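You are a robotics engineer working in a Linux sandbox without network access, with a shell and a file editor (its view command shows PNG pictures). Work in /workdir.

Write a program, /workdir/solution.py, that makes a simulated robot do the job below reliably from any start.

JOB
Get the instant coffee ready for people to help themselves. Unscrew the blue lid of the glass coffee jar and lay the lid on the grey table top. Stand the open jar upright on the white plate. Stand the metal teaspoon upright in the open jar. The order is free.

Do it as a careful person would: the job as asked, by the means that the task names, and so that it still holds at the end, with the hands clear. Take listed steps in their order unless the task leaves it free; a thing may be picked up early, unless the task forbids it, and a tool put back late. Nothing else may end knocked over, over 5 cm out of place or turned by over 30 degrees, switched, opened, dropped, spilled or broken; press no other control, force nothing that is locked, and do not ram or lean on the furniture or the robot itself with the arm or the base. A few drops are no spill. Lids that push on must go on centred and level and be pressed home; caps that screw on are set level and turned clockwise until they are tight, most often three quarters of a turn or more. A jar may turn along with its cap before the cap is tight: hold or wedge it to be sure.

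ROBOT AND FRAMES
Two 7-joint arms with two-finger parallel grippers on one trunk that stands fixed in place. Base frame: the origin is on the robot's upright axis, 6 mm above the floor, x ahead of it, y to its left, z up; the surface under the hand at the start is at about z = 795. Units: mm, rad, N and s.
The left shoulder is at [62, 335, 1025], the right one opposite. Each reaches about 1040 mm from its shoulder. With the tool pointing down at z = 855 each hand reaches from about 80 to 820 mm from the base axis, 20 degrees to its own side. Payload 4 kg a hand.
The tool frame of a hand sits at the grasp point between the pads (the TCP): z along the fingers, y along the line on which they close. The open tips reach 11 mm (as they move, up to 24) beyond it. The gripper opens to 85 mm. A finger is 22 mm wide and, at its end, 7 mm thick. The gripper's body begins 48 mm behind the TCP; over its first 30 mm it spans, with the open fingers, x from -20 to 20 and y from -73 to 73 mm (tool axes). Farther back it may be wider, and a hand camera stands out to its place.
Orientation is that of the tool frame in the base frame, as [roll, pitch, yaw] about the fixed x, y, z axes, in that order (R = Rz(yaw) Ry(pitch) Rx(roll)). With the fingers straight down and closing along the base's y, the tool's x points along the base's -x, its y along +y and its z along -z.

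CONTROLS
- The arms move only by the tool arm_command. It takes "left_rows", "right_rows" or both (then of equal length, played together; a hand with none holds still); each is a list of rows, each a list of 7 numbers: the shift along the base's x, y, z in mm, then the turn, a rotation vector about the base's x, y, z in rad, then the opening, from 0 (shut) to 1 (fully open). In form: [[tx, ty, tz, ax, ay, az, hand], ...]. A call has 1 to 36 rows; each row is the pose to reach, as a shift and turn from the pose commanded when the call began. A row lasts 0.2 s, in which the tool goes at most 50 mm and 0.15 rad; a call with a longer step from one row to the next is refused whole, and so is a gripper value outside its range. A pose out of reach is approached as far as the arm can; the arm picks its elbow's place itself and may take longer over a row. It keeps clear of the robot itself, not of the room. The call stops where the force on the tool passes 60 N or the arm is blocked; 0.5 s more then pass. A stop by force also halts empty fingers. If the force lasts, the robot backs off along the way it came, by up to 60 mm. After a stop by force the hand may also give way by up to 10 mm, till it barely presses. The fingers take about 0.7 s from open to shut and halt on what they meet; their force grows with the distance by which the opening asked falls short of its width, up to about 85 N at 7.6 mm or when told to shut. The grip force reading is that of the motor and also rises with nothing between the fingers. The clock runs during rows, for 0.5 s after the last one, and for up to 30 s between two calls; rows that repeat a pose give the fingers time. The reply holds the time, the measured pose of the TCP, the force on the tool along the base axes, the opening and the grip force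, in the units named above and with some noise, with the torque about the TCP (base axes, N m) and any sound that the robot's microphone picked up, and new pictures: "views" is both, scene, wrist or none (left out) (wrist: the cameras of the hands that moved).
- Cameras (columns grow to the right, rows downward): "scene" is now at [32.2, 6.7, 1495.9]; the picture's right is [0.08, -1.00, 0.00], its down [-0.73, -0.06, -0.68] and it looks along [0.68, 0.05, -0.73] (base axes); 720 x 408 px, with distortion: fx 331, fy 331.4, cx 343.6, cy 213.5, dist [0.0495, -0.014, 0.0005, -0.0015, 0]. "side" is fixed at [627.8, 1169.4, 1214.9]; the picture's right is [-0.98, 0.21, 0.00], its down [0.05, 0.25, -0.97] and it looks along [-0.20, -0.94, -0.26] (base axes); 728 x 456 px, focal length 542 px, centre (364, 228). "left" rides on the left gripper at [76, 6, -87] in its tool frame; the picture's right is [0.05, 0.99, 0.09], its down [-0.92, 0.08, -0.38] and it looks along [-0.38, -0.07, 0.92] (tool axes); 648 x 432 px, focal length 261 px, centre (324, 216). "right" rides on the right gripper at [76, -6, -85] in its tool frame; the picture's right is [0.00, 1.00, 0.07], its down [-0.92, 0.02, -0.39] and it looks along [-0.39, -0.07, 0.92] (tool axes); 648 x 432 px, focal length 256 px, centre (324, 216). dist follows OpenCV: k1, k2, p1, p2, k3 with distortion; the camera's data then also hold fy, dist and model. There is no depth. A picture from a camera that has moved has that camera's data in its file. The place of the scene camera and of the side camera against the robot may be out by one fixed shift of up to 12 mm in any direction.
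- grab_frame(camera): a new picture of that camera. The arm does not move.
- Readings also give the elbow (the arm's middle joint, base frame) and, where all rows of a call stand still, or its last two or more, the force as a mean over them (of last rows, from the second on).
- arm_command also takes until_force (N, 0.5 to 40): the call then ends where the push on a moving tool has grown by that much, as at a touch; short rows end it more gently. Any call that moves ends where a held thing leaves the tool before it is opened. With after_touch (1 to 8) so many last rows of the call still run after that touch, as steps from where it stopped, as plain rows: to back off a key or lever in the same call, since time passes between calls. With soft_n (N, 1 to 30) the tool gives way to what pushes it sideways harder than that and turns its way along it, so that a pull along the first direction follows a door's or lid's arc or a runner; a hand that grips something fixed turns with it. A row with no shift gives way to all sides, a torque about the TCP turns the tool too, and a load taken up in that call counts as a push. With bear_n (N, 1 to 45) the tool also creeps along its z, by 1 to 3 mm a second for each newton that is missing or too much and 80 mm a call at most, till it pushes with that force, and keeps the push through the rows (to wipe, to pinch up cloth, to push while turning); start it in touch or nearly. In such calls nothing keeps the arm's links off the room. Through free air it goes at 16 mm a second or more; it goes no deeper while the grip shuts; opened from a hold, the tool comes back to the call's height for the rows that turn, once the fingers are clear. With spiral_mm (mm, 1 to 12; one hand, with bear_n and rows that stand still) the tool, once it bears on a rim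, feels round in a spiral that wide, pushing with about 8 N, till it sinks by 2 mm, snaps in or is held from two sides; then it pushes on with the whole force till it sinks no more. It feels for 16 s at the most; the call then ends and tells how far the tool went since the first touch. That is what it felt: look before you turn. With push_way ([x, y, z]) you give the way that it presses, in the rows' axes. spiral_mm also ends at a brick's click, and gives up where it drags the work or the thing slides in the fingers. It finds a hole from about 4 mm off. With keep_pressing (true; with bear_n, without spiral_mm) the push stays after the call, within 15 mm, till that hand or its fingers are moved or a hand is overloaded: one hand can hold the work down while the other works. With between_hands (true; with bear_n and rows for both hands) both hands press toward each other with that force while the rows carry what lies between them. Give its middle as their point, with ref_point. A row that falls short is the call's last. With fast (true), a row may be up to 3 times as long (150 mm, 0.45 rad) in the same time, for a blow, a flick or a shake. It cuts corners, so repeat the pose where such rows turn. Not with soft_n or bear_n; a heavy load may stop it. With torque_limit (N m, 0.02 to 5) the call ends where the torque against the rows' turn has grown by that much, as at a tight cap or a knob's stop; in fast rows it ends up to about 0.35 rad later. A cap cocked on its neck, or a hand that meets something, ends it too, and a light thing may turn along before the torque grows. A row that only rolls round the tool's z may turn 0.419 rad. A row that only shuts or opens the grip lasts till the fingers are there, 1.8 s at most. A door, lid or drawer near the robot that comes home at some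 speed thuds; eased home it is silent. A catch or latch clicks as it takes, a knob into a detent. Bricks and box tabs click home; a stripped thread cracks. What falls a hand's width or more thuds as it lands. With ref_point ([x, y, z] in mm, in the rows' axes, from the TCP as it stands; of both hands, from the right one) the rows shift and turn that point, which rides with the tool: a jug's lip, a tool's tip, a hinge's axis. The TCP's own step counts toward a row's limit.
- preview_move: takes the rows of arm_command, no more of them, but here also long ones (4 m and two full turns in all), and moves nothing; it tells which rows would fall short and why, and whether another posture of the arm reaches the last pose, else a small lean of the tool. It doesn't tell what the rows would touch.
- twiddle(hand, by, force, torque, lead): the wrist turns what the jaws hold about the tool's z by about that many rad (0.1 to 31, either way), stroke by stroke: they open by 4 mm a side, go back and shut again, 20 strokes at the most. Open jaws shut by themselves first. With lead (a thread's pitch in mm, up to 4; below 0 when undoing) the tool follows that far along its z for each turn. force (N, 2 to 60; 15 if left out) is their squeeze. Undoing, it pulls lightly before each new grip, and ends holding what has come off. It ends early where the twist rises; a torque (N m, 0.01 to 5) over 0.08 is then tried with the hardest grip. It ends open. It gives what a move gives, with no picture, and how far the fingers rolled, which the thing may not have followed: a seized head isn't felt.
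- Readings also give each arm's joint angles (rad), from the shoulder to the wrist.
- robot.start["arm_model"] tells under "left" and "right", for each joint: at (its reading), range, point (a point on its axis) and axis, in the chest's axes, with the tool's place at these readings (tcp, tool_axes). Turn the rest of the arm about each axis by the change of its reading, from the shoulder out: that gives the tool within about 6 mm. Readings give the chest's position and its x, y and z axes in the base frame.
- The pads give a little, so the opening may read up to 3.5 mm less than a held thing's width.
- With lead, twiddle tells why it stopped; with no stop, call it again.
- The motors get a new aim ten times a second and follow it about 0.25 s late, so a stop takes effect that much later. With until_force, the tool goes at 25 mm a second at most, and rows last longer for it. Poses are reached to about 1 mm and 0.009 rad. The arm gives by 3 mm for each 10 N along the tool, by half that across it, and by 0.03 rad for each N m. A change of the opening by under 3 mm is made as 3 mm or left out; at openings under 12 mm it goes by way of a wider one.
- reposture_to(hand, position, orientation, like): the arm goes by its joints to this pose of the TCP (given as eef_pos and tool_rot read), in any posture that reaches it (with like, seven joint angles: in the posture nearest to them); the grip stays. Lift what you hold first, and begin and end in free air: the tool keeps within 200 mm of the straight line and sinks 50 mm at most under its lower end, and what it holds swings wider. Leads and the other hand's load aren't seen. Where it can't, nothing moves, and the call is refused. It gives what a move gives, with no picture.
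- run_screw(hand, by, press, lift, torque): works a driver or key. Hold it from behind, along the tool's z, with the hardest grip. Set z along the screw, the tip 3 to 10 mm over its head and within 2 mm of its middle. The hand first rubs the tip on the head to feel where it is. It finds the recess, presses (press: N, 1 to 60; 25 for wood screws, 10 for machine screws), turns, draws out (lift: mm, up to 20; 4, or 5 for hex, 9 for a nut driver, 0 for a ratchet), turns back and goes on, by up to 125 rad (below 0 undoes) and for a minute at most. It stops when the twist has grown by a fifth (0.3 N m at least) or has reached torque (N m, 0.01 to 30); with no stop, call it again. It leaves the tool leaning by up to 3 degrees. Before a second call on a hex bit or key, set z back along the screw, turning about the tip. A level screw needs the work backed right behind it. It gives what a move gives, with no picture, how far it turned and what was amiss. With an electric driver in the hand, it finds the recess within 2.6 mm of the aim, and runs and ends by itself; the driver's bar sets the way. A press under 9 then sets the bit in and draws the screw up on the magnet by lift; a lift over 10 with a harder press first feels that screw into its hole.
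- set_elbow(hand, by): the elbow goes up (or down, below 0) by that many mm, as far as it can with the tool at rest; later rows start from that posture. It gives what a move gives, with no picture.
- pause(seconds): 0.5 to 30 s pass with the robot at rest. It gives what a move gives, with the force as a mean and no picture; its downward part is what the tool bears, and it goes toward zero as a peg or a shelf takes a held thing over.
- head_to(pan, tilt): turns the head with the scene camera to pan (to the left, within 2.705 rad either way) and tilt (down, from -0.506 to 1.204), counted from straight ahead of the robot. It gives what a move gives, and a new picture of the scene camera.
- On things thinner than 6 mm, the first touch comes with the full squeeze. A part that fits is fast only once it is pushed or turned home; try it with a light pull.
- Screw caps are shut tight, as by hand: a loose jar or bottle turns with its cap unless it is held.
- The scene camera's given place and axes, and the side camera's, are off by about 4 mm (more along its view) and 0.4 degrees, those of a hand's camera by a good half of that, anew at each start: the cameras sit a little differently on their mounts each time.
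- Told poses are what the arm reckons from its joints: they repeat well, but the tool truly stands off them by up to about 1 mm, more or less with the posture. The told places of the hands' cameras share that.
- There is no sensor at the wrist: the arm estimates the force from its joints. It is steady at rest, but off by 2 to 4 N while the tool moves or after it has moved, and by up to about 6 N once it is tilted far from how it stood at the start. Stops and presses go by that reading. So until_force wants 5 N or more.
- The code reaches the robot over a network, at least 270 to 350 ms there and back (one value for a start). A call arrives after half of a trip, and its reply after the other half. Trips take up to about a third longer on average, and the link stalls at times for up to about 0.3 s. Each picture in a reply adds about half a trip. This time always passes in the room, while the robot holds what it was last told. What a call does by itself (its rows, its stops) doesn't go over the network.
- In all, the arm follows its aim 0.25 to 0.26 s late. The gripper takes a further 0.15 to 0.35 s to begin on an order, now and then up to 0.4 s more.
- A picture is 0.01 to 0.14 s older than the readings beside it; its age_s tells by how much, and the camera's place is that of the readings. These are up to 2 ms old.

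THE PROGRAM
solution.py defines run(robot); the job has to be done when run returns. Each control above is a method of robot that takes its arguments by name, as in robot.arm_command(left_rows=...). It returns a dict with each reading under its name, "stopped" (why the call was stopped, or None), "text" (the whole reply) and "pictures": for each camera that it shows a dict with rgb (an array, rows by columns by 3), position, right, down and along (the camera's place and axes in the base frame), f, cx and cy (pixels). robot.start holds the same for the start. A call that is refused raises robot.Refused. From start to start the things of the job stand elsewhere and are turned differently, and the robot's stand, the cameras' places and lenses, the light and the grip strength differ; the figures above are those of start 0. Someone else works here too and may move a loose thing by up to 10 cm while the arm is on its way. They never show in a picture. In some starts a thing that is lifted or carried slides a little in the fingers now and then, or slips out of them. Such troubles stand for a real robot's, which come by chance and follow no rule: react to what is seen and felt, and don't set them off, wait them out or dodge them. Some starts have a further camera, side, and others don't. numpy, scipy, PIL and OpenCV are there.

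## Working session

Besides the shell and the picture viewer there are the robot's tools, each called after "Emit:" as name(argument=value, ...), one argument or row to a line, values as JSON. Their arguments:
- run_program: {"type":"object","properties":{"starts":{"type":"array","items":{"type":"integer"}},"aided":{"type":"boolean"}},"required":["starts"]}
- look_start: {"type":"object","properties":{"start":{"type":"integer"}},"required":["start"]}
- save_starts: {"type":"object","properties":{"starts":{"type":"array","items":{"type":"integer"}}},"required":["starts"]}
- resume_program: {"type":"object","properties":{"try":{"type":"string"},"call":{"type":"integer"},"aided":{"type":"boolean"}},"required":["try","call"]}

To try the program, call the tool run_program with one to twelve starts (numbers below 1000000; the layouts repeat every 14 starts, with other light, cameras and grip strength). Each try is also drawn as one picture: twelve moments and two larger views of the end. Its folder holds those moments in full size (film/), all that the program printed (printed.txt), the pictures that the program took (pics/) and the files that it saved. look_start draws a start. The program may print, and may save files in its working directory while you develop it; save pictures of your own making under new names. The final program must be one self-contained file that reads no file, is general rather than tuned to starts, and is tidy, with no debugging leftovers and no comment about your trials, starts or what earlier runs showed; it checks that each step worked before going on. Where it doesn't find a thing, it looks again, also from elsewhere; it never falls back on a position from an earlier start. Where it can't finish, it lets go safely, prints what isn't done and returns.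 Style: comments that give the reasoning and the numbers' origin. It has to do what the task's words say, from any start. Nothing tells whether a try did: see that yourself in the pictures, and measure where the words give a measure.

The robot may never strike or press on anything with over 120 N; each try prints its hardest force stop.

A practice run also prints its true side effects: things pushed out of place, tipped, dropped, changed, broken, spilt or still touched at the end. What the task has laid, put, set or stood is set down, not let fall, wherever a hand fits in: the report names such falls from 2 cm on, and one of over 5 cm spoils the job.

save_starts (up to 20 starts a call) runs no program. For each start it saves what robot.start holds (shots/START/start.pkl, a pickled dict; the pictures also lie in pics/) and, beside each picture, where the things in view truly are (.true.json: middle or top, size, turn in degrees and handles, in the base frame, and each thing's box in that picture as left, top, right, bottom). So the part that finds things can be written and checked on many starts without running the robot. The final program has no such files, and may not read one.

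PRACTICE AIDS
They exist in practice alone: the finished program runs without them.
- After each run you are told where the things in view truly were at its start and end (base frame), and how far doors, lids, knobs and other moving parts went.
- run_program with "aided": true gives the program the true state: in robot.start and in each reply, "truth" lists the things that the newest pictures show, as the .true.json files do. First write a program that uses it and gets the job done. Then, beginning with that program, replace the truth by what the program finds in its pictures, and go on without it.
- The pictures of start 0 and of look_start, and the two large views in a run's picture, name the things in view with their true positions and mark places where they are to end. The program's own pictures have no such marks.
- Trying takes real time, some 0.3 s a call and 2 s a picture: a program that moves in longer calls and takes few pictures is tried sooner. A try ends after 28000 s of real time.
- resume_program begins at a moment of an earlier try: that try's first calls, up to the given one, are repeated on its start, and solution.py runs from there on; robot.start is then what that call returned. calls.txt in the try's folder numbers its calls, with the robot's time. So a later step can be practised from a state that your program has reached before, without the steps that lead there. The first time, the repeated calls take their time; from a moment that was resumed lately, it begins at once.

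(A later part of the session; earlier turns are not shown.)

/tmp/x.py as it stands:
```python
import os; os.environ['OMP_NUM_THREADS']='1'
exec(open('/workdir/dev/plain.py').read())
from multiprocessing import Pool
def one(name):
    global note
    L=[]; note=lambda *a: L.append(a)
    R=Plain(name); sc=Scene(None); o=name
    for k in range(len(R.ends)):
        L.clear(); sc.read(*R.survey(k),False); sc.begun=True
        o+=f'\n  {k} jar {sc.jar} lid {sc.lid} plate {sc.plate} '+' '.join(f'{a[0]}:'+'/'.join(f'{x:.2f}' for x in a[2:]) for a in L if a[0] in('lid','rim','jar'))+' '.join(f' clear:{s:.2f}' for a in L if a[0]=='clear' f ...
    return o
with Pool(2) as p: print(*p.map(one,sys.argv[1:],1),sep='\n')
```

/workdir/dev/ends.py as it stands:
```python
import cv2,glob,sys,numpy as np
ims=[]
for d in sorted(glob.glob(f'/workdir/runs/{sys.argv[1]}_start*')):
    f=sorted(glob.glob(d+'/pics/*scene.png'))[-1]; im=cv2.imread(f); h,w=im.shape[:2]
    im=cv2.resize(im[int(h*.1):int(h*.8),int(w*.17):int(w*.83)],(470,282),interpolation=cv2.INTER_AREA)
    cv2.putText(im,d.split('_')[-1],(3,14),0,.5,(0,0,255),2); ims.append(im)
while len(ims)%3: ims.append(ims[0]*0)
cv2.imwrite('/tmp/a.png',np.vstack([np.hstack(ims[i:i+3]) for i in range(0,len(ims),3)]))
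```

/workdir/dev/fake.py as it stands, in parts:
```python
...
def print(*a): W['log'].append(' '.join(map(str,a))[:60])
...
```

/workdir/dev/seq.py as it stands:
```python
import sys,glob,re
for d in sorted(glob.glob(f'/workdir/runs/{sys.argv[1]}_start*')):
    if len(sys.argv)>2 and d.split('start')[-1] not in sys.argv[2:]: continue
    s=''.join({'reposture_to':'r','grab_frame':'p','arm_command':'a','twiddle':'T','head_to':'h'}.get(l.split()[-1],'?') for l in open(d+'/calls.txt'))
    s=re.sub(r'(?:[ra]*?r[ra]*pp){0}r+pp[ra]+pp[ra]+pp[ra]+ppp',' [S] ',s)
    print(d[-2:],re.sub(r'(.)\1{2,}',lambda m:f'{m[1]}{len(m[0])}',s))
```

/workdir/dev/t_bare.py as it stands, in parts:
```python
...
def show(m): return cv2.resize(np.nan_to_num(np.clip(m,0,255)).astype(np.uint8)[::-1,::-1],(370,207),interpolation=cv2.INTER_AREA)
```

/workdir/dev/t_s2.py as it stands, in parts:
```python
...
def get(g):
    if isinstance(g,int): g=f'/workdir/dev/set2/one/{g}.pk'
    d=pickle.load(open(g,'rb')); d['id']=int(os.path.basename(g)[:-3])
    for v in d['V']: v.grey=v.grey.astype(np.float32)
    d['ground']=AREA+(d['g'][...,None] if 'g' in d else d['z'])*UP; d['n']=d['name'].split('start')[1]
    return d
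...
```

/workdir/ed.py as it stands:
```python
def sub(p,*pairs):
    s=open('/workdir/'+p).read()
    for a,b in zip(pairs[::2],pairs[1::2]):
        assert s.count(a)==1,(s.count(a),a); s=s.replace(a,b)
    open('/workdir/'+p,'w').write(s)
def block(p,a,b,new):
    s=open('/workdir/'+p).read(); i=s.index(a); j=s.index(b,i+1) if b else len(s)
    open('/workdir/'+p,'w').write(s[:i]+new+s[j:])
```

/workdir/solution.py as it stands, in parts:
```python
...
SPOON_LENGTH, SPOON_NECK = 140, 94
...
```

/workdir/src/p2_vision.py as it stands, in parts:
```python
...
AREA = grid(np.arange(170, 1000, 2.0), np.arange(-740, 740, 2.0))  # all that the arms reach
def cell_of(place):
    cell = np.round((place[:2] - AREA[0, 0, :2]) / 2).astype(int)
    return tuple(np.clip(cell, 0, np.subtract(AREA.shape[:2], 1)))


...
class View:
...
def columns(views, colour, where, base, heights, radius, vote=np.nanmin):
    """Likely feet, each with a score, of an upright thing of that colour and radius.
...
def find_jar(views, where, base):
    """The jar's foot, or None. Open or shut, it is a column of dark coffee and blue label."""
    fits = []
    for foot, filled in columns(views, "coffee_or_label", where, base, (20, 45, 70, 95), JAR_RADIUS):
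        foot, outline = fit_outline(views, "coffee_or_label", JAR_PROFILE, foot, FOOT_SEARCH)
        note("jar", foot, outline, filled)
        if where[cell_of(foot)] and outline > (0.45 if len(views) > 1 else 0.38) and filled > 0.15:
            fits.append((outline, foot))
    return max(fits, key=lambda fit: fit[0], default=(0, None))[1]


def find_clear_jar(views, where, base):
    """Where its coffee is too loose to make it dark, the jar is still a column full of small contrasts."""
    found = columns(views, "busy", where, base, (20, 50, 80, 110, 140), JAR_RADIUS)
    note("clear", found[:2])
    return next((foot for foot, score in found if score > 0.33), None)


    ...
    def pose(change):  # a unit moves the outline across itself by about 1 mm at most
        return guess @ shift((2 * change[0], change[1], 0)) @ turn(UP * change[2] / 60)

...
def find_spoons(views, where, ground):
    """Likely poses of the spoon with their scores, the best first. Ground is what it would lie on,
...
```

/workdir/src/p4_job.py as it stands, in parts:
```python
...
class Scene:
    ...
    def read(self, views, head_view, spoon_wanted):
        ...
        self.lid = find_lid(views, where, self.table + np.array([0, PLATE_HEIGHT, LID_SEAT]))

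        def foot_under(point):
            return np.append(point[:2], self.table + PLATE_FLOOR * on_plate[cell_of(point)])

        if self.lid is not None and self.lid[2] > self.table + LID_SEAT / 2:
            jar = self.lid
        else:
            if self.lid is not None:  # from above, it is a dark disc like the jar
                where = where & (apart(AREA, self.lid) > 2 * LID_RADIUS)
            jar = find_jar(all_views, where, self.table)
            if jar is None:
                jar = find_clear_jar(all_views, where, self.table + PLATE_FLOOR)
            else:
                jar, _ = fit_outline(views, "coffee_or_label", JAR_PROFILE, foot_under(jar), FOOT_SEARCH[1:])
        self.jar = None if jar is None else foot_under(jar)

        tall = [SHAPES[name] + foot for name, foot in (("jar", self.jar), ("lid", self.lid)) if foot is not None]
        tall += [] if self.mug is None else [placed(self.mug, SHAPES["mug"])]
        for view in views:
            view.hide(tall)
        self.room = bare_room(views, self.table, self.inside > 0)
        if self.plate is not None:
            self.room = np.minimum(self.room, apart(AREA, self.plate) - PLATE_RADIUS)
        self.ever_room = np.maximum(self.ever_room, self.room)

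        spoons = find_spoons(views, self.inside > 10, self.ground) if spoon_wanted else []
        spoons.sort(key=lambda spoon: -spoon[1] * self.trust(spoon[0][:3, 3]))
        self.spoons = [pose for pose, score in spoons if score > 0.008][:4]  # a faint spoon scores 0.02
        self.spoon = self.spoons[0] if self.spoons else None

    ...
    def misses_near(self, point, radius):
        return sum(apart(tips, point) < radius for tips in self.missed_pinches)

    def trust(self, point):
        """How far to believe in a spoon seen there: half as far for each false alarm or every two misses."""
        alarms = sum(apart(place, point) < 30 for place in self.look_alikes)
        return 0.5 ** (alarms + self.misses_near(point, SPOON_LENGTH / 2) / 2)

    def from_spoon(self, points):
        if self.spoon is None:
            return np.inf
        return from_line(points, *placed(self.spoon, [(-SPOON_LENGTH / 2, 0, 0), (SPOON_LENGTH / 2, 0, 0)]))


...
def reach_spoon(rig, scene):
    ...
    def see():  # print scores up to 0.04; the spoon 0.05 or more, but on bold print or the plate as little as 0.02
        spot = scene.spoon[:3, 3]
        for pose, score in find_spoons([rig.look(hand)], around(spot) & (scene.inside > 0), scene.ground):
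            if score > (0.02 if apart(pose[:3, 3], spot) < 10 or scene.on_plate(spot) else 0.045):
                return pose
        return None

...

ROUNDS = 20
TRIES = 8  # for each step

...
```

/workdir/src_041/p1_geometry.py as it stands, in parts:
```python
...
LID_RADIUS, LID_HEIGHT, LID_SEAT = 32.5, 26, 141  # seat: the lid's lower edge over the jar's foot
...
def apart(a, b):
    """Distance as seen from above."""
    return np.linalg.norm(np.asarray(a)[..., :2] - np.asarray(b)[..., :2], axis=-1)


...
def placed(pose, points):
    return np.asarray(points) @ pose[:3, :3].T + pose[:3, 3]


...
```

```bash
cd /workdir && cat > /tmp/e.py <<'E'
from ed import *
sub('src/p2_vision.py','''    fits = []
    for foot, filled in columns(views, "coffee_or_label"''','''    # Each further view carves more off the column, but makes the outline surer.
    fits, (least_outline, least_filled) = [], (0.45, 0.08) if len(views) > 1 else (0.38, 0.15)
    for foot, filled in columns(views, "coffee_or_label"''',
'''outline > (0.45 if len(views) > 1 else 0.38) and filled > 0.15:''','''outline > least_outline and filled > least_filled:''',
'''    return next((foot for foot, score in found if score > 0.33), None)''',
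'''    least = 0.22 if len(views) > 1 else 0.33  # in a survey the jar scores 0.3 or more, print 0.15 at most
    return next((foot for foot, score in found if score > least), None)''')
sub('src/p2_vision.py','''    fits, (least_outline, least_filled) = [], (0.45, 0.08) if len(views) > 1 else (0.38, 0.15)
''','''    least_outline, least_filled = (0.45, 0.08) if len(views) > 1 else (0.38, 0.15)
    fits = []
''')
sub('src/p4_job.py','''            if self.lid is not None:  # from above, it is a dark disc like the jar
                where = where & (apart(AREA, self.lid) > 2 * LID_RADIUS)
''','''            for other in (self.lid, None if self.mug is None else self.mug[:3, 3]):
                if other is not None:  # from above, either is a dark disc like the jar
                    where = where & (apart(AREA, other) > 2 * LID_RADIUS)
''',
'''apart(pose[:3, 3], spot) < 10 or''','''apart(pose[:3, 3], spot) < 15 or''',
'''ROUNDS = 20
TRIES = 8  # for each step''','''ROUNDS = 28
TRIES = 12  # for each step: a thing may slip from the fingers several times running''')
E
PYTHONPATH=. python /tmp/e.py; cat > /tmp/z.py <<'E'
exec(open('/workdir/dev/t_s2.py').read())
def f(k):
    d=get(k); return k,[(round(1000*s),bool(d['where'][cell_of(placed(p,(48,0,0)))]),p[:2,3].round().tolist()) for p,s in find_spoons(d['V'],d['where'],d['ground'])[:3]]
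with Pool(2) as p: print(*p.map(f,[16,17,2,7,128,186]),sep='\n')
E
python /tmp/z.py 2>&1 | grep -v -i warn; python /tmp/x.py 041_start64 041_start65 042_start72 026_start50 2>&1 | grep -v -i warn | cut -c1-100
```

```text
(16, [(46, True, [661.0, -302.0]), (41, False, [446.0, -612.0]), (22, True, [517.0, 366.0])])
(17, [(40, False, [444.0, -614.0]), (30, True, [688.0, -392.0]), (21, True, [516.0, 367.0])])
(2, [(205, True, [446.0, -161.0]), (40, True, [482.0, -129.0]), (32, True, [400.0, -169.0])])
(7, [(129, True, [478.0, 242.0]), (38, True, [489.0, 334.0]), (18, True, [595.0, -302.0])])
(128, [(29, True, [440.0, 387.0]), (25, True, [588.0, 313.0]), (14, True, [505.0, -124.0])])
(186, [(21, True, [763.0, -127.0]), (20, True, [434.0, 476.0]), (12, True, [254.0, 98.0])])
041_start64
  0 jar [ 760.2 -220.8  788. ] lid [ 760.2 -220.8  928.5] plate [694.  -8. 788.] lid:0.93/0.86 rim:0
  1 jar [696.5  -7.5 794. ] lid [671.5 294.2 790. ] plate [694.  -8. 788.] rim:0.77 lid:1.10/0.88 ja
  2 jar [696.5  -7.5 794. ] lid [671.5 294.5 789.5] plate [694.  -8. 788.] rim:0.77 lid:1.10/0.88 ja
  3 jar [696.5  -7.5 794. ] lid [671.5 294.2 789.5] plate [694.  -8. 788.] rim:0.78 lid:1.09/0.88 ja
  4 jar [698.  -4. 794.] lid [671.5 294.2 789.5] plate [694.  -8. 788.] rim:0.81 lid:1.09/0.88 jar:0
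  5 jar [694.  -8. 794.] lid [670.8 294.2 791.5] plate [694.  -8. 788.] rim:0.77 lid:1.08/0.89 jar:0
041_start65
  0 jar [632.  -66.8 787.3] lid [632.  -66.8 928.6] plate [646.  328.  787.3] lid:0.96/0.86 rim:0.86
  1 jar [639.5 334.  793.3] lid [ 591.8 -319.2  787.3] plate [646.  328.  787.3] rim:0.75 lid:1.11/0
  2 jar [639.  333.5 793.3] lid [ 591.5 -318.5  787.3] plate [648.  330.  787.3] rim:0.77 lid:1.13/0
  3 jar [638.5 333.  793.3] lid [ 591.5 -319.   787.3] plate [646.  328.  787.3] rim:0.77 lid:1.15/0
  4 jar [642.  336.  793.3] lid [ 591.5 -318.5  787.3] plate [648.  330.  787.3] rim:0.77 lid:1.14/0
042_start72
  0 jar [644.2  53.5 803.7] lid [644.2  53.5 944.9] plate [710.  260.  803.7] lid:0.93/0.86 rim:0.88
  1 jar [708.5 259.  809.7] lid [604.5 -72.  803.7] plate [710.  260.  803.7] rim:0.83 lid:1.14/0.91
  2 jar [708.5 259.5 809.7] lid [605.  -72.  803.9] plate [710.  260.  803.7] rim:0.85 lid:1.16/0.89
  3 jar [708.  259.5 809.7] lid [605.  -72.  803.7] plate [710.  260.  803.7] rim:0.86 lid:1.16/0.89
  4 jar [710.  256.  809.7] lid [604.8 -72.  803.7] plate [710.  260.  803.7] rim:0.86 lid:1.16/0.89
026_start50
  0 jar [ 760.  -221.8  787.2] lid [ 760.  -221.8  928.7] plate [694.  -10.  787.2] lid:0.94/0.84 ri
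  1 jar [693.5 -15.  793.2] lid [592.8 133.8 786.4] plate [694.  -10.  787.2] rim:0.77 lid:1.07/0.90
  2 jar [692.  -15.  793.2] lid [593.  133.8 786.4] plate [694.  -10.  787.2] rim:0.73 lid:1.06/0.86
  3 jar [694.   -8.  793.2] lid [593.  133.8 786.4] plate [694.  -10.  787.2] rim:0.75 lid:1.07/0.86
```

```bash
cd /workdir && cat > /tmp/e.py <<'E'
from ed import *
block('src/p4_job.py','    def trust(self','    def from_spoon','''    def trust(self, spoon):
        """How far to believe in a spoon seen in that pose. It is halved for each false alarm there, for
        every two misses, and for a bowl on the table's edge, where things on the floor show."""
        alarms = sum(apart(place, spoon[:3, 3]) < 30 for place in self.look_alikes)
        on_edge = self.inside[cell_of(placed(spoon, (SPOON_NECK / 2, 0, 0)))] < 10
        return 0.5 ** (alarms + self.misses_near(spoon[:3, 3], SPOON_LENGTH / 2) / 2 + on_edge)

''')
sub('src/p4_job.py','self.trust(spoon[0][:3, 3])','self.trust(spoon[0])')
E
PYTHONPATH=. python /tmp/e.py; timeout 550 python dev/fake.py "range(0,6)" 2>&1 | grep -v -i warn | tail -12 | cut -c1-200; ./fin.sh; cp solution.py dev/final_049.py; rm -rf src_049; cp -r src src_049; diff dev/final_041.py solution.py | grep -c '^[<>]'
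```

```text
1779 solution.py
93
```

```bash
cd /workdir; pgrep -fa python | head; cmp solution.py dev/final_049.py && echo same; tail -22 dev/fake.py; time (timeout 400 python -u dev/fake.py "range(0,2)" 2>&1 | grep -v -i warn | tail -12 | cut -c1-200)
```

```text
same
def watch(*a):
    r=_w(*a)
    if r is None: W['log'].append('!nowatch%d'%len(a[4]))
    return r
def print(*a): W['log'].append(' '.join(map(str,a))[:60])
def layout(seed):
    g=np.random.default_rng(seed); u=g.uniform; z=u(788,808)
    while True:
        a=np.radians(u(-7,7))+np.pi*(g.random()<.25); T=shift((u(450,625),u(-125,100),z))@turn(a*UP)
        P=dict(jar=(u(60,240),u(-240,200)),plate=(u(150,207),u(30,380)),mug=(u(125,246),u(-510,-375)),spoon=(u(75,250),u(-330,0)))
        P={k:placed(T,(*v,0)) for k,v in P.items()}; S=shift(P['spoon'])@turn(u(0,7)*UP); e=placed(S,[(-70,0,0),(70,0,0)]); M=shift(P['mug'])@turn(u(0,7)*UP)
        if apart(P['jar'],P['plate'])>190 and apart(P['jar'],P['mug'])>160 and from_line(P['jar'],*e)>80 and from_line(P['plate'],*e)>115 and from_line(P['mug'],*e)>95 and max(apart(p,(0,0)) for k,p in P.items() if k!='mug')<880: break
    if seed>=1000:
        while True:
            P['spoon']=placed(T,(u(-200,250),u(-100,500),0)); S=shift(P['spoon'])@turn(u(0,7)*UP); e=placed(S,[(-70,0,0),(70,0,0)])
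            if from_line(P['jar'],*e)>80 and from_line(P['plate'],*e)>105: break
    W.clear(); W.update(P,z=z,T=T,a=a,spoon=S,mug=M,log=[],papers=[placed(T,p) for p in((-120,400,0),(-120,130,0),(u(-120,-20),u(-220,-130),0),(u(-140,-20),-450,0))])
if __name__=='__main__':
  for seed in eval(sys.argv[1]):
    layout(seed); t0=time.time(); f=Fake(); run(f); L=list(dict.fromkeys(W['log']))
    ok=not any(x.startswith(('Set','Not','!')) for x in L)
    if not ok or len(sys.argv)>2: sys.stdout.write(f"{seed} J{W['jar'][:2]} P{W['plate'][:2]} S{W['spoon'][:2,3]}@{np.degrees(bearing(W['spoon'][:,0])):.0f} M{W['mug'][:2,3]} n{f.n} {time.time()-t0:.0f}s "+' | '.join(x[:4] if x.startswith('Done') else x for x in L)+'\n'); sys.stdout.flush()
real	0m6.001s
user	0m5.728s
sys	0m0.277s
```

```bash
cd /workdir && timeout 400 python -u dev/fake.py "range(0,4)" v 2>&1 | grep -v -i warn | cut -c1-200; cmp solution.py dev/final_049.py && echo same
```

```text
0 J[227.4  43.7] P[ 249.2 -151.2] S[380.2 109.2]@13 M[237.6 470.6] n72 2s H=l az-2.2 ['plate', 'plate'] | A=l lean0.00 beta0 | Done
1 J[ 724.1 -196.1] P[751.3 247.1] S[ 738.6 -289.1]@33 M[ 730.7 -506.3] n73 3s H=l az-1.1 ['[610.  20.]', 'plate'] | A=r lean0.00 beta0 | Done
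2 J[ 649.3 -156.5] P[625.3 128.6] S[ 558. -182.]@-92 M[ 649.  -433.6] n71 2s H=r az1.0 ['plate', 'plate'] | A=r lean0.00 beta0 | Done
3 J[ 687.7 -141.8] P[729.1 172.5] S[ 704.9 -302. ]@-125 M[ 661. -569.] n73 2s H=l az-1.1 ['stay', 'plate'] | A=r lean0.00 beta0 | Done
same
```

Emit:
run_program(
  starts=[83,84,85,86,87,88,89,90,91,92,93,94],
)

```text
start 83: the program ran to its end; ended at 500 s after 183 calls; force stops 0; side effects: none; picture: runs/049_start83/film.png
truly, at the start (base frame, mm): coffee jar middle [684.0, -80.0, 883.0], turned -60.0 degrees; sorting table top top [513.0, 0.0, 801.0], turned -94.0 degrees; side plate middle [717.0, 375.0, 811.0], turned 169.0 degrees; teaspoon middle [603.0, -205.0, 808.0], turned 82.0 degrees; lid middle [684.0, -80.0, 955.0], turned -46.0 degrees; requisition form middle [404.0, 139.0, 802.0], its own corners [[282.0, 266.0, 802.0], [250.0, 53.0, 802.0], [526.0, 12.0, 802.0], [558.0, 225.0, 802.0]], 100% lying open; original contract middle [422.0, -108.0, 803.0], turned -95.0 degrees; blank paper block middle [380.0, -446.0, 816.0], turned -101.0 degrees
truly, at the end (base frame, mm): coffee jar middle [716.0, 376.0, 889.0], turned -26.0 degrees; sorting table top top [513.0, 0.0, 801.0], turned -94.0 degrees; side plate middle [717.0, 375.0, 811.0], turned 169.0 degrees; teaspoon middle [719.0, 376.0, 892.0], turned -119.0 degrees; blank paper block middle [380.0, -446.0, 816.0], turned -101.0 degrees; circular middle [425.0, 408.0, 802.0], its own corners [[288.0, 520.0, 802.0], [283.0, 304.0, 802.0], [562.0, 297.0, 802.0], [567.0, 512.0, 802.0]], 100% lying open; mug middle [717.0, -366.0, 849.0], turned -90.0 degrees
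Setback: stopped (left hand): the held thing left the tool; the commanded pose is now the measured one
Done: the lid lies on the table, and the jar stands on the plate with the spoon in it.

start 84: the program ran to its end; ended at 446 s after 166 calls; force stops 0; side effects: none; picture: runs/049_start84/film.png
truly, at the start (base frame, mm): coffee jar middle [738.0, 64.0, 876.0], turned -178.0 degrees; sorting table top top [524.0, 60.0, 795.0], turned -85.0 degrees; side plate middle [694.0, 361.0, 804.0], turned 163.0 degrees; teaspoon middle [661.0, -61.0, 802.0], turned 92.0 degrees; requisition form middle [394.0, 180.0, 795.0], its own corners [[253.0, 287.0, 795.0], [255.0, 71.0, 795.0], [534.0, 74.0, 795.0], [532.0, 290.0, 795.0]], 100% lying open; original contract middle [461.0, -126.0, 796.0], turned -76.0 degrees; lid middle [738.0, 64.0, 948.0], turned -178.0 degrees; circular middle [372.0, 449.0, 795.0], its own corners [[220.0, 538.0, 795.0], [248.0, 324.0, 795.0], [525.0, 361.0, 795.0], [496.0, 575.0, 795.0]], 100% lying open
truly, at the end (base frame, mm): coffee jar middle [696.0, 363.0, 882.0], turned -162.0 degrees; sorting table top top [524.0, 60.0, 795.0], turned -85.0 degrees; side plate middle [694.0, 361.0, 804.0], turned 163.0 degrees; teaspoon middle [695.0, 357.0, 887.0], turned -27.0 degrees; blank paper block middle [422.0, -409.0, 809.0], turned -89.0 degrees; circular middle [372.0, 449.0, 795.0], its own corners [[220.0, 538.0, 795.0], [248.0, 324.0, 795.0], [525.0, 361.0, 795.0], [496.0, 575.0, 795.0]], 100% lying open; mug middle [681.0, -306.0, 842.0], turned -92.0 degrees
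Setback: the jar is not where it was
Done: the lid lies on the table, and the jar stands on the plate with the spoon in it.

start 85: the program ran to its end; ended at 392 s after 140 calls; force stops 0; side effects: none; picture: runs/049_start85/film.png
truly, at the start (base frame, mm): coffee jar middle [573.0, 147.0, 885.0], turned -58.0 degrees; sorting table top top [462.0, -41.0, 803.0], turned -89.0 degrees; side plate middle [636.0, 339.0, 813.0], turned 102.0 degrees; teaspoon middle [623.0, -104.0, 810.0], turned -3.0 degrees; lid middle [572.0, 147.0, 957.0], turned -58.0 degrees; original contract middle [393.0, -192.0, 805.0], turned -87.0 degrees; requisition form middle [340.0, 88.0, 803.0], its own corners [[207.0, 203.0, 803.0], [195.0, -12.0, 804.0], [473.0, -28.0, 803.0], [486.0, 187.0, 803.0]], 100% lying open; circular middle [337.0, 358.0, 803.0], its own corners [[191.0, 456.0, 803.0], [205.0, 241.0, 803.0], [483.0, 259.0, 803.0], [470.0, 474.0, 803.0]], 100% lying open
truly, at the end (base frame, mm): coffee jar middle [636.0, 340.0, 891.0], turned -40.0 degrees; sorting table top top [462.0, -41.0, 803.0], turned -89.0 degrees; side plate middle [636.0, 339.0, 813.0], turned 102.0 degrees; teaspoon middle [638.0, 337.0, 892.0], turned -113.0 degrees; blank paper block middle [366.0, -436.0, 818.0], turned -84.0 degrees; mug middle [715.0, -423.0, 851.0], turned -64.0 degrees; circular middle [337.0, 358.0, 803.0], its own corners [[191.0, 456.0, 803.0], [205.0, 241.0, 803.0], [483.0, 259.0, 803.0], [470.0, 474.0, 803.0]], 100% lying open
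Done: the lid lies on the table, and the jar stands on the plate with the spoon in it.

start 86: the program ran to its end; ended at 395 s after 136 calls; force stops 0; side effects: none; picture: runs/049_start86/film.png
truly, at the start (base frame, mm): coffee jar middle [643.0, 52.0, 889.0], turned -67.0 degrees; sorting table top top [502.0, -31.0, 808.0], turned -96.0 degrees; side plate middle [709.0, 257.0, 818.0], turned 179.0 degrees; teaspoon middle [728.0, -281.0, 815.0], turned 107.0 degrees; original contract middle [384.0, -181.0, 810.0], turned -106.0 degrees; lid middle [643.0, 52.0, 961.0], turned -67.0 degrees; requisition form middle [397.0, 111.0, 808.0], its own corners [[279.0, 242.0, 808.0], [241.0, 30.0, 808.0], [515.0, -20.0, 808.0], [554.0, 193.0, 808.0]], 100% lying open; blank paper block middle [335.0, -474.0, 823.0], turned -101.0 degrees
truly, at the end (base frame, mm): coffee jar middle [707.0, 255.0, 896.0], turned -50.0 degrees; sorting table top top [502.0, -31.0, 808.0], turned -96.0 degrees; side plate middle [709.0, 257.0, 818.0], turned 179.0 degrees; teaspoon middle [706.0, 251.0, 901.0], turned -107.0 degrees; mug middle [643.0, -465.0, 855.0], turned -37.0 degrees; circular middle [426.0, 380.0, 808.0], its own corners [[293.0, 495.0, 808.0], [281.0, 280.0, 808.0], [560.0, 264.0, 808.0], [572.0, 480.0, 808.0]], 100% lying open; blank paper block middle [335.0, -474.0, 823.0], turned -101.0 degrees
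Done: the lid lies on the table, and the jar stands on the plate with the spoon in it.

start 87: the program ran to its end; ended at 366 s after 134 calls; force stops 0; side effects: none; picture: runs/049_start87/film.png
truly, at the start (base frame, mm): coffee jar middle [490.0, 115.0, 883.0], turned 179.0 degrees; sorting table top top [542.0, -1.0, 801.0], turned 85.0 degrees; side plate middle [325.0, -136.0, 811.0], turned -96.0 degrees; teaspoon middle [304.0, 31.0, 808.0], turned 53.0 degrees; lid middle [490.0, 115.0, 955.0], turned -124.0 degrees
truly, at the end (base frame, mm): coffee jar middle [332.0, -142.0, 889.0], turned -155.0 degrees; sorting table top top [542.0, -1.0, 801.0], turned 85.0 degrees; side plate middle [325.0, -136.0, 811.0], turned -96.0 degrees; teaspoon middle [331.0, -141.0, 893.0], turned 150.0 degrees; mug middle [421.0, 503.0, 849.0], turned 65.0 degrees; circular middle [627.0, -410.0, 801.0], its own corners [[763.0, -523.0, 801.0], [770.0, -307.0, 801.0], [491.0, -297.0, 801.0], [484.0, -513.0, 801.0]], 100% lying open; blank paper block middle [692.0, 455.0, 816.0], turned 85.0 degrees
Done: the lid lies on the table, and the jar stands on the plate with the spoon in it.

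start 88: the program ran to its end; ended at 498 s after 191 calls; force stops 0; side effects: none; picture: runs/049_start88/film.png
truly, at the start (base frame, mm): coffee jar middle [678.0, -154.0, 889.0], turned -7.0 degrees; sorting table top top [457.0, -55.0, 808.0], turned -91.0 degrees; side plate middle [663.0, 181.0, 818.0], turned -128.0 degrees; teaspoon middle [531.0, -125.0, 815.0], turned 70.0 degrees; original contract middle [354.0, -268.0, 810.0], turned -72.0 degrees; requisition form middle [339.0, 77.0, 808.0], its own corners [[210.0, 197.0, 808.0], [191.0, -19.0, 808.0], [469.0, -43.0, 808.0], [488.0, 172.0, 808.0]], 100% lying open; lid middle [678.0, -154.0, 962.0], turned 10.0 degrees; circular middle [344.0, 347.0, 808.0], its own corners [[201.0, 450.0, 808.0], [208.0, 234.0, 808.0], [487.0, 244.0, 808.0], [479.0, 460.0, 808.0]], 100% lying open; blank paper block middle [318.0, -520.0, 823.0], turned -82.0 degrees
truly, at the end (base frame, mm): coffee jar middle [666.0, 186.0, 896.0], turned -4.0 degrees; sorting table top top [457.0, -55.0, 808.0], turned -91.0 degrees; side plate middle [663.0, 181.0, 818.0], turned -128.0 degrees; teaspoon middle [667.0, 188.0, 903.0], turned -100.0 degrees; mug middle [598.0, -566.0, 855.0], turned -135.0 degrees; lid middle [635.0, 353.0, 821.0], turned -37.0 degrees; blank paper block middle [318.0, -520.0, 823.0], turned -82.0 degrees; circular middle [344.0, 347.0, 808.0], its own corners [[201.0, 450.0, 808.0], [208.0, 234.0, 808.0], [487.0, 244.0, 808.0], [479.0, 460.0, 808.0]], 100% lying open; original contract middle [354.0, -268.0, 810.0], turned -72.0 degrees
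Setback: the jar is not where it was
Setback: stopped in row 6 (right hand): the held thing left the tool; the commanded pose is now the measured one
Done: the lid lies on the table, and the jar stands on the plate with the spoon in it.

start 89: the program ran to its end; ended at 355 s after 133 calls; force stops 0; side effects: none; picture: runs/049_start89/film.png
truly, at the start (base frame, mm): coffee jar middle [436.0, 226.0, 881.0], turned 20.0 degrees; sorting table top top [597.0, -17.0, 799.0], turned 87.0 degrees; side plate middle [430.0, -225.0, 809.0], turned 99.0 degrees; teaspoon middle [413.0, 70.0, 806.0], turned 104.0 degrees; lid middle [436.0, 226.0, 954.0], turned 108.0 degrees; mug middle [433.0, 394.0, 847.0], turned 81.0 degrees
truly, at the end (base frame, mm): coffee jar middle [430.0, -228.0, 887.0], turned 12.0 degrees; sorting table top top [597.0, -17.0, 799.0], turned 87.0 degrees; side plate middle [430.0, -225.0, 809.0], turned 99.0 degrees; teaspoon middle [430.0, -224.0, 891.0], turned 103.0 degrees; mug middle [433.0, 394.0, 847.0], turned 81.0 degrees; circular middle [697.0, -422.0, 800.0], its own corners [[837.0, -530.0, 799.0], [836.0, -314.0, 800.0], [557.0, -315.0, 799.0], [558.0, -531.0, 799.0]], 100% lying open
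Done: the lid lies on the table, and the jar stands on the plate with the spoon in it.

start 90: the program ran to its end; ended at 390 s after 138 calls; force stops 0; side effects: none; picture: runs/049_start90/film.png
truly, at the start (base frame, mm): coffee jar middle [743.0, -47.0, 889.0], turned -55.0 degrees; sorting table top top [529.0, 14.0, 808.0], turned -93.0 degrees; side plate middle [748.0, 311.0, 817.0], turned -140.0 degrees; teaspoon middle [665.0, -260.0, 815.0], turned -125.0 degrees; original contract middle [405.0, -110.0, 809.0], turned -94.0 degrees; requisition form middle [415.0, 150.0, 808.0], its own corners [[290.0, 274.0, 808.0], [264.0, 59.0, 808.0], [541.0, 26.0, 808.0], [567.0, 241.0, 808.0]], 100% lying open; lid middle [743.0, -47.0, 962.0], turned -2.0 degrees
truly, at the end (base frame, mm): coffee jar middle [749.0, 309.0, 895.0], turned -38.0 degrees; sorting table top top [529.0, 14.0, 808.0], turned -93.0 degrees; side plate middle [748.0, 311.0, 817.0], turned -140.0 degrees; teaspoon middle [746.0, 305.0, 897.0], turned -73.0 degrees; mug middle [657.0, -447.0, 855.0], turned -36.0 degrees; blank paper block middle [386.0, -443.0, 822.0], turned -93.0 degrees; circular middle [429.0, 420.0, 808.0], its own corners [[289.0, 527.0, 808.0], [290.0, 311.0, 808.0], [569.0, 312.0, 808.0], [568.0, 528.0, 808.0]], 100% lying open
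Done: the lid lies on the table, and the jar stands on the plate with the spoon in it.

start 91: the program ran to its end; ended at 364 s after 131 calls; force stops 0; side effects: none; picture: runs/049_start91/film.png
truly, at the start (base frame, mm): coffee jar middle [638.0, -32.0, 882.0], turned -80.0 degrees; sorting table top top [543.0, -26.0, 800.0], turned -89.0 degrees; side plate middle [746.0, 177.0, 810.0], turned 36.0 degrees; teaspoon middle [661.0, -301.0, 807.0], turned 8.0 degrees; lid middle [638.0, -32.0, 954.0], turned -39.0 degrees; requisition form middle [421.0, 102.0, 800.0], its own corners [[288.0, 217.0, 800.0], [276.0, 2.0, 800.0], [555.0, -13.0, 800.0], [566.0, 203.0, 800.0]], 100% lying open; original contract middle [427.0, -230.0, 802.0], turned -87.0 degrees
truly, at the end (base frame, mm): coffee jar middle [750.0, 173.0, 888.0], turned -58.0 degrees; sorting table top top [543.0, -26.0, 800.0], turned -89.0 degrees; side plate middle [746.0, 177.0, 810.0], turned 36.0 degrees; teaspoon middle [747.0, 170.0, 889.0], turned -29.0 degrees; blank paper block middle [426.0, -491.0, 815.0], turned -98.0 degrees; circular middle [417.0, 372.0, 800.0], its own corners [[270.0, 470.0, 800.0], [285.0, 255.0, 800.0], [563.0, 274.0, 800.0], [548.0, 490.0, 800.0]], 100% lying open; mug middle [712.0, -493.0, 848.0], turned -148.0 degrees
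Done: the lid lies on the table, and the jar stands on the plate with the spoon in it.

start 92: the program ran to its end; ended at 567 s after 221 calls; force stops 0; side effects: none; picture: runs/049_start92/film.png
truly, at the start (base frame, mm): coffee jar middle [757.0, -220.0, 872.0], turned -164.0 degrees; sorting table top top [496.0, -26.0, 790.0], turned -94.0 degrees; side plate middle [691.0, -9.0, 800.0], turned -67.0 degrees; teaspoon middle [598.0, -363.0, 797.0], turned 166.0 degrees; requisition form middle [384.0, 111.0, 791.0], its own corners [[260.0, 237.0, 791.0], [231.0, 23.0, 791.0], [508.0, -14.0, 791.0], [537.0, 200.0, 791.0]], 100% lying open; blank paper block middle [342.0, -459.0, 805.0], turned -90.0 degrees
truly, at the end (base frame, mm): coffee jar middle [690.0, -12.0, 878.0], turned -131.0 degrees; sorting table top top [496.0, -26.0, 790.0], turned -94.0 degrees; side plate middle [691.0, -9.0, 800.0], turned -67.0 degrees; teaspoon middle [681.0, -10.0, 872.0], turned -126.0 degrees; mug middle [637.0, -477.0, 838.0], turned -144.0 degrees; blank paper block middle [342.0, -459.0, 805.0], turned -90.0 degrees; circular middle [401.0, 381.0, 791.0], its own corners [[262.0, 490.0, 791.0], [260.0, 274.0, 791.0], [539.0, 271.0, 791.0], [541.0, 487.0, 791.0]], 100% lying open
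Setback: stopped in row 4 (right hand): the held thing left the tool; the commanded pose is now the measured one
Setback: the fingers missed the spoon
Done: the lid lies on the table, and the jar stands on the plate with the spoon in it.

start 93: the program ran to its end; ended at 520 s after 195 calls; force stops 0; side effects: none; picture: runs/049_start93/film.png
truly, at the start (base frame, mm): coffee jar middle [632.0, -65.0, 872.0], turned -165.0 degrees; sorting table top top [454.0, -9.0, 790.0], turned -91.0 degrees; side plate middle [646.0, 331.0, 800.0], turned -25.0 degrees; teaspoon middle [601.0, -222.0, 797.0], turned 165.0 degrees; requisition form middle [336.0, 123.0, 790.0], its own corners [[206.0, 242.0, 790.0], [188.0, 27.0, 790.0], [466.0, 4.0, 790.0], [484.0, 219.0, 790.0]], 100% lying open; lid middle [632.0, -65.0, 944.0], turned -85.0 degrees; circular middle [340.0, 393.0, 790.0], its own corners [[196.0, 496.0, 790.0], [204.0, 280.0, 790.0], [483.0, 290.0, 790.0], [475.0, 506.0, 790.0]], 100% lying open; original contract middle [405.0, -151.0, 792.0], turned -97.0 degrees
truly, at the end (base frame, mm): coffee jar middle [644.0, 332.0, 878.0], turned -141.0 degrees; sorting table top top [454.0, -9.0, 790.0], turned -91.0 degrees; side plate middle [646.0, 331.0, 800.0], turned -25.0 degrees; teaspoon middle [642.0, 327.0, 883.0], turned -110.0 degrees; blank paper block middle [378.0, -471.0, 805.0], turned -89.0 degrees; mug middle [665.0, -424.0, 838.0], turned -136.0 degrees; lid middle [584.0, -306.0, 803.0], turned -34.0 degrees; circular middle [340.0, 393.0, 790.0], its own corners [[196.0, 496.0, 790.0], [204.0, 280.0, 790.0], [483.0, 290.0, 790.0], [475.0, 506.0, 790.0]], 100% lying open
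Setback: stopped (right hand): the held thing left the tool; the commanded pose is now the measured one
Setback: stopped (right hand): the held thing left the tool; the commanded pose is now the measured one
Done: the lid lies on the table, and the jar stands on the plate with the spoon in it.

start 94: the program ran to its end; ended at 484 s after 178 calls; force stops 0; side effects: none; picture: runs/049_start94/film.png
truly, at the start (base frame, mm): coffee jar middle [724.0, -106.0, 881.0], turned 75.0 degrees; sorting table top top [621.0, -125.0, 800.0], turned -85.0 degrees; side plate middle [751.0, 166.0, 809.0], turned 43.0 degrees; teaspoon middle [849.0, -150.0, 807.0], turned -95.0 degrees; lid middle [724.0, -106.0, 953.0], turned 75.0 degrees; original contract middle [608.0, -311.0, 801.0], turned -90.0 degrees; circular middle [465.0, 262.0, 800.0], its own corners [[312.0, 349.0, 800.0], [343.0, 135.0, 800.0], [619.0, 175.0, 800.0], [588.0, 389.0, 800.0]], 100% lying open; requisition form middle [490.0, -7.0, 800.0], its own corners [[348.0, 98.0, 800.0], [353.0, -118.0, 800.0], [632.0, -112.0, 800.0], [627.0, 104.0, 800.0]], 100% lying open
truly, at the end (base frame, mm): coffee jar middle [751.0, 166.0, 887.0], turned 56.0 degrees; sorting table top top [621.0, -125.0, 800.0], turned -85.0 degrees; side plate middle [751.0, 166.0, 809.0], turned 43.0 degrees; teaspoon middle [751.0, 159.0, 889.0], turned -28.0 degrees; blank paper block middle [594.0, -572.0, 814.0], turned -94.0 degrees; lid middle [663.0, 323.0, 812.0], turned 41.0 degrees; original contract middle [608.0, -311.0, 801.0], turned -90.0 degrees; circular middle [465.0, 262.0, 800.0], its own corners [[312.0, 349.0, 800.0], [343.0, 135.0, 800.0], [619.0, 175.0, 800.0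], [588.0, 389.0, 800.0]], 100% lying open
Setback: stopped (left hand): the held thing left the tool; the commanded pose is now the measured one
Done: the lid lies on the table, and the jar stands on the plate with the spoon in it.
```

```bash
cd /workdir && cmp solution.py dev/final_049.py && echo same && python dev/ends.py 049 && python dev/seq.py 049
```

```text
same
83 h [S] r3papa5rrpaaTa5ra7rraarrpa8 [S] rpa7rara5rraara [S] rpara6rara5r4ppaapa6rara [S] 
84 h [S] r3papa [S] r3papa5rpaaTa3ra7rraarrpa8 [S] rpara6rara5r4ppaapa6rara [S] 
85 h [S] r3papa5rrpaaTa3ra7raarpa8 [S] rpara6rara5r5ppaapa6rrara [S] 
86 h [S] r4papa5rpaaTa3ra7raarpa8 [S] rpara6rara5r4ppaapa6rara [S] 
87 h [S] r3papa4rparpaaTa3ra14 [S] rpa7r3ara5r4ppaapa6rara [S] 
88 h [S] r4papa [S] r4papa4rparpaaTa3ra14 [S] rpara7ra [S] rpa9ra5r4ppaapa6rara [S] 
89 h [S] r3papaarpaaTa3rra7raarpa8 [S] rpa7rara5r3ppaapa6rara [S] 
90 h [S] r3papa5rpaaTa3ra7raarrpa8 [S] rpa7rrara5r4ppaapa6rara [S] 
91 h [S] r3papaarpaaTa3ra7raarpa8 [S] rpa7rara5r4ppaapa6rara [S] 
92 h [S]  [S] r4papaara3rpaaTa3ra7raarpa8 [S] rrpa8ra [S] rrpa8ra [S] rrpara6rara5r4prppaapa10rara [S] 
93 h [S] r3papaarpaaTa3ra7raarpa8 [S] rpa7rara [S] rpara6rara [S] rpara6rara5r5ppaapa6rrara [S] 
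94 h [S] r3papa5rpaaTa3ra7raarpa8 [S] rpa7r3ara5r4aara [S] rpara6rara5r4ppaapa6rara [S] 
```

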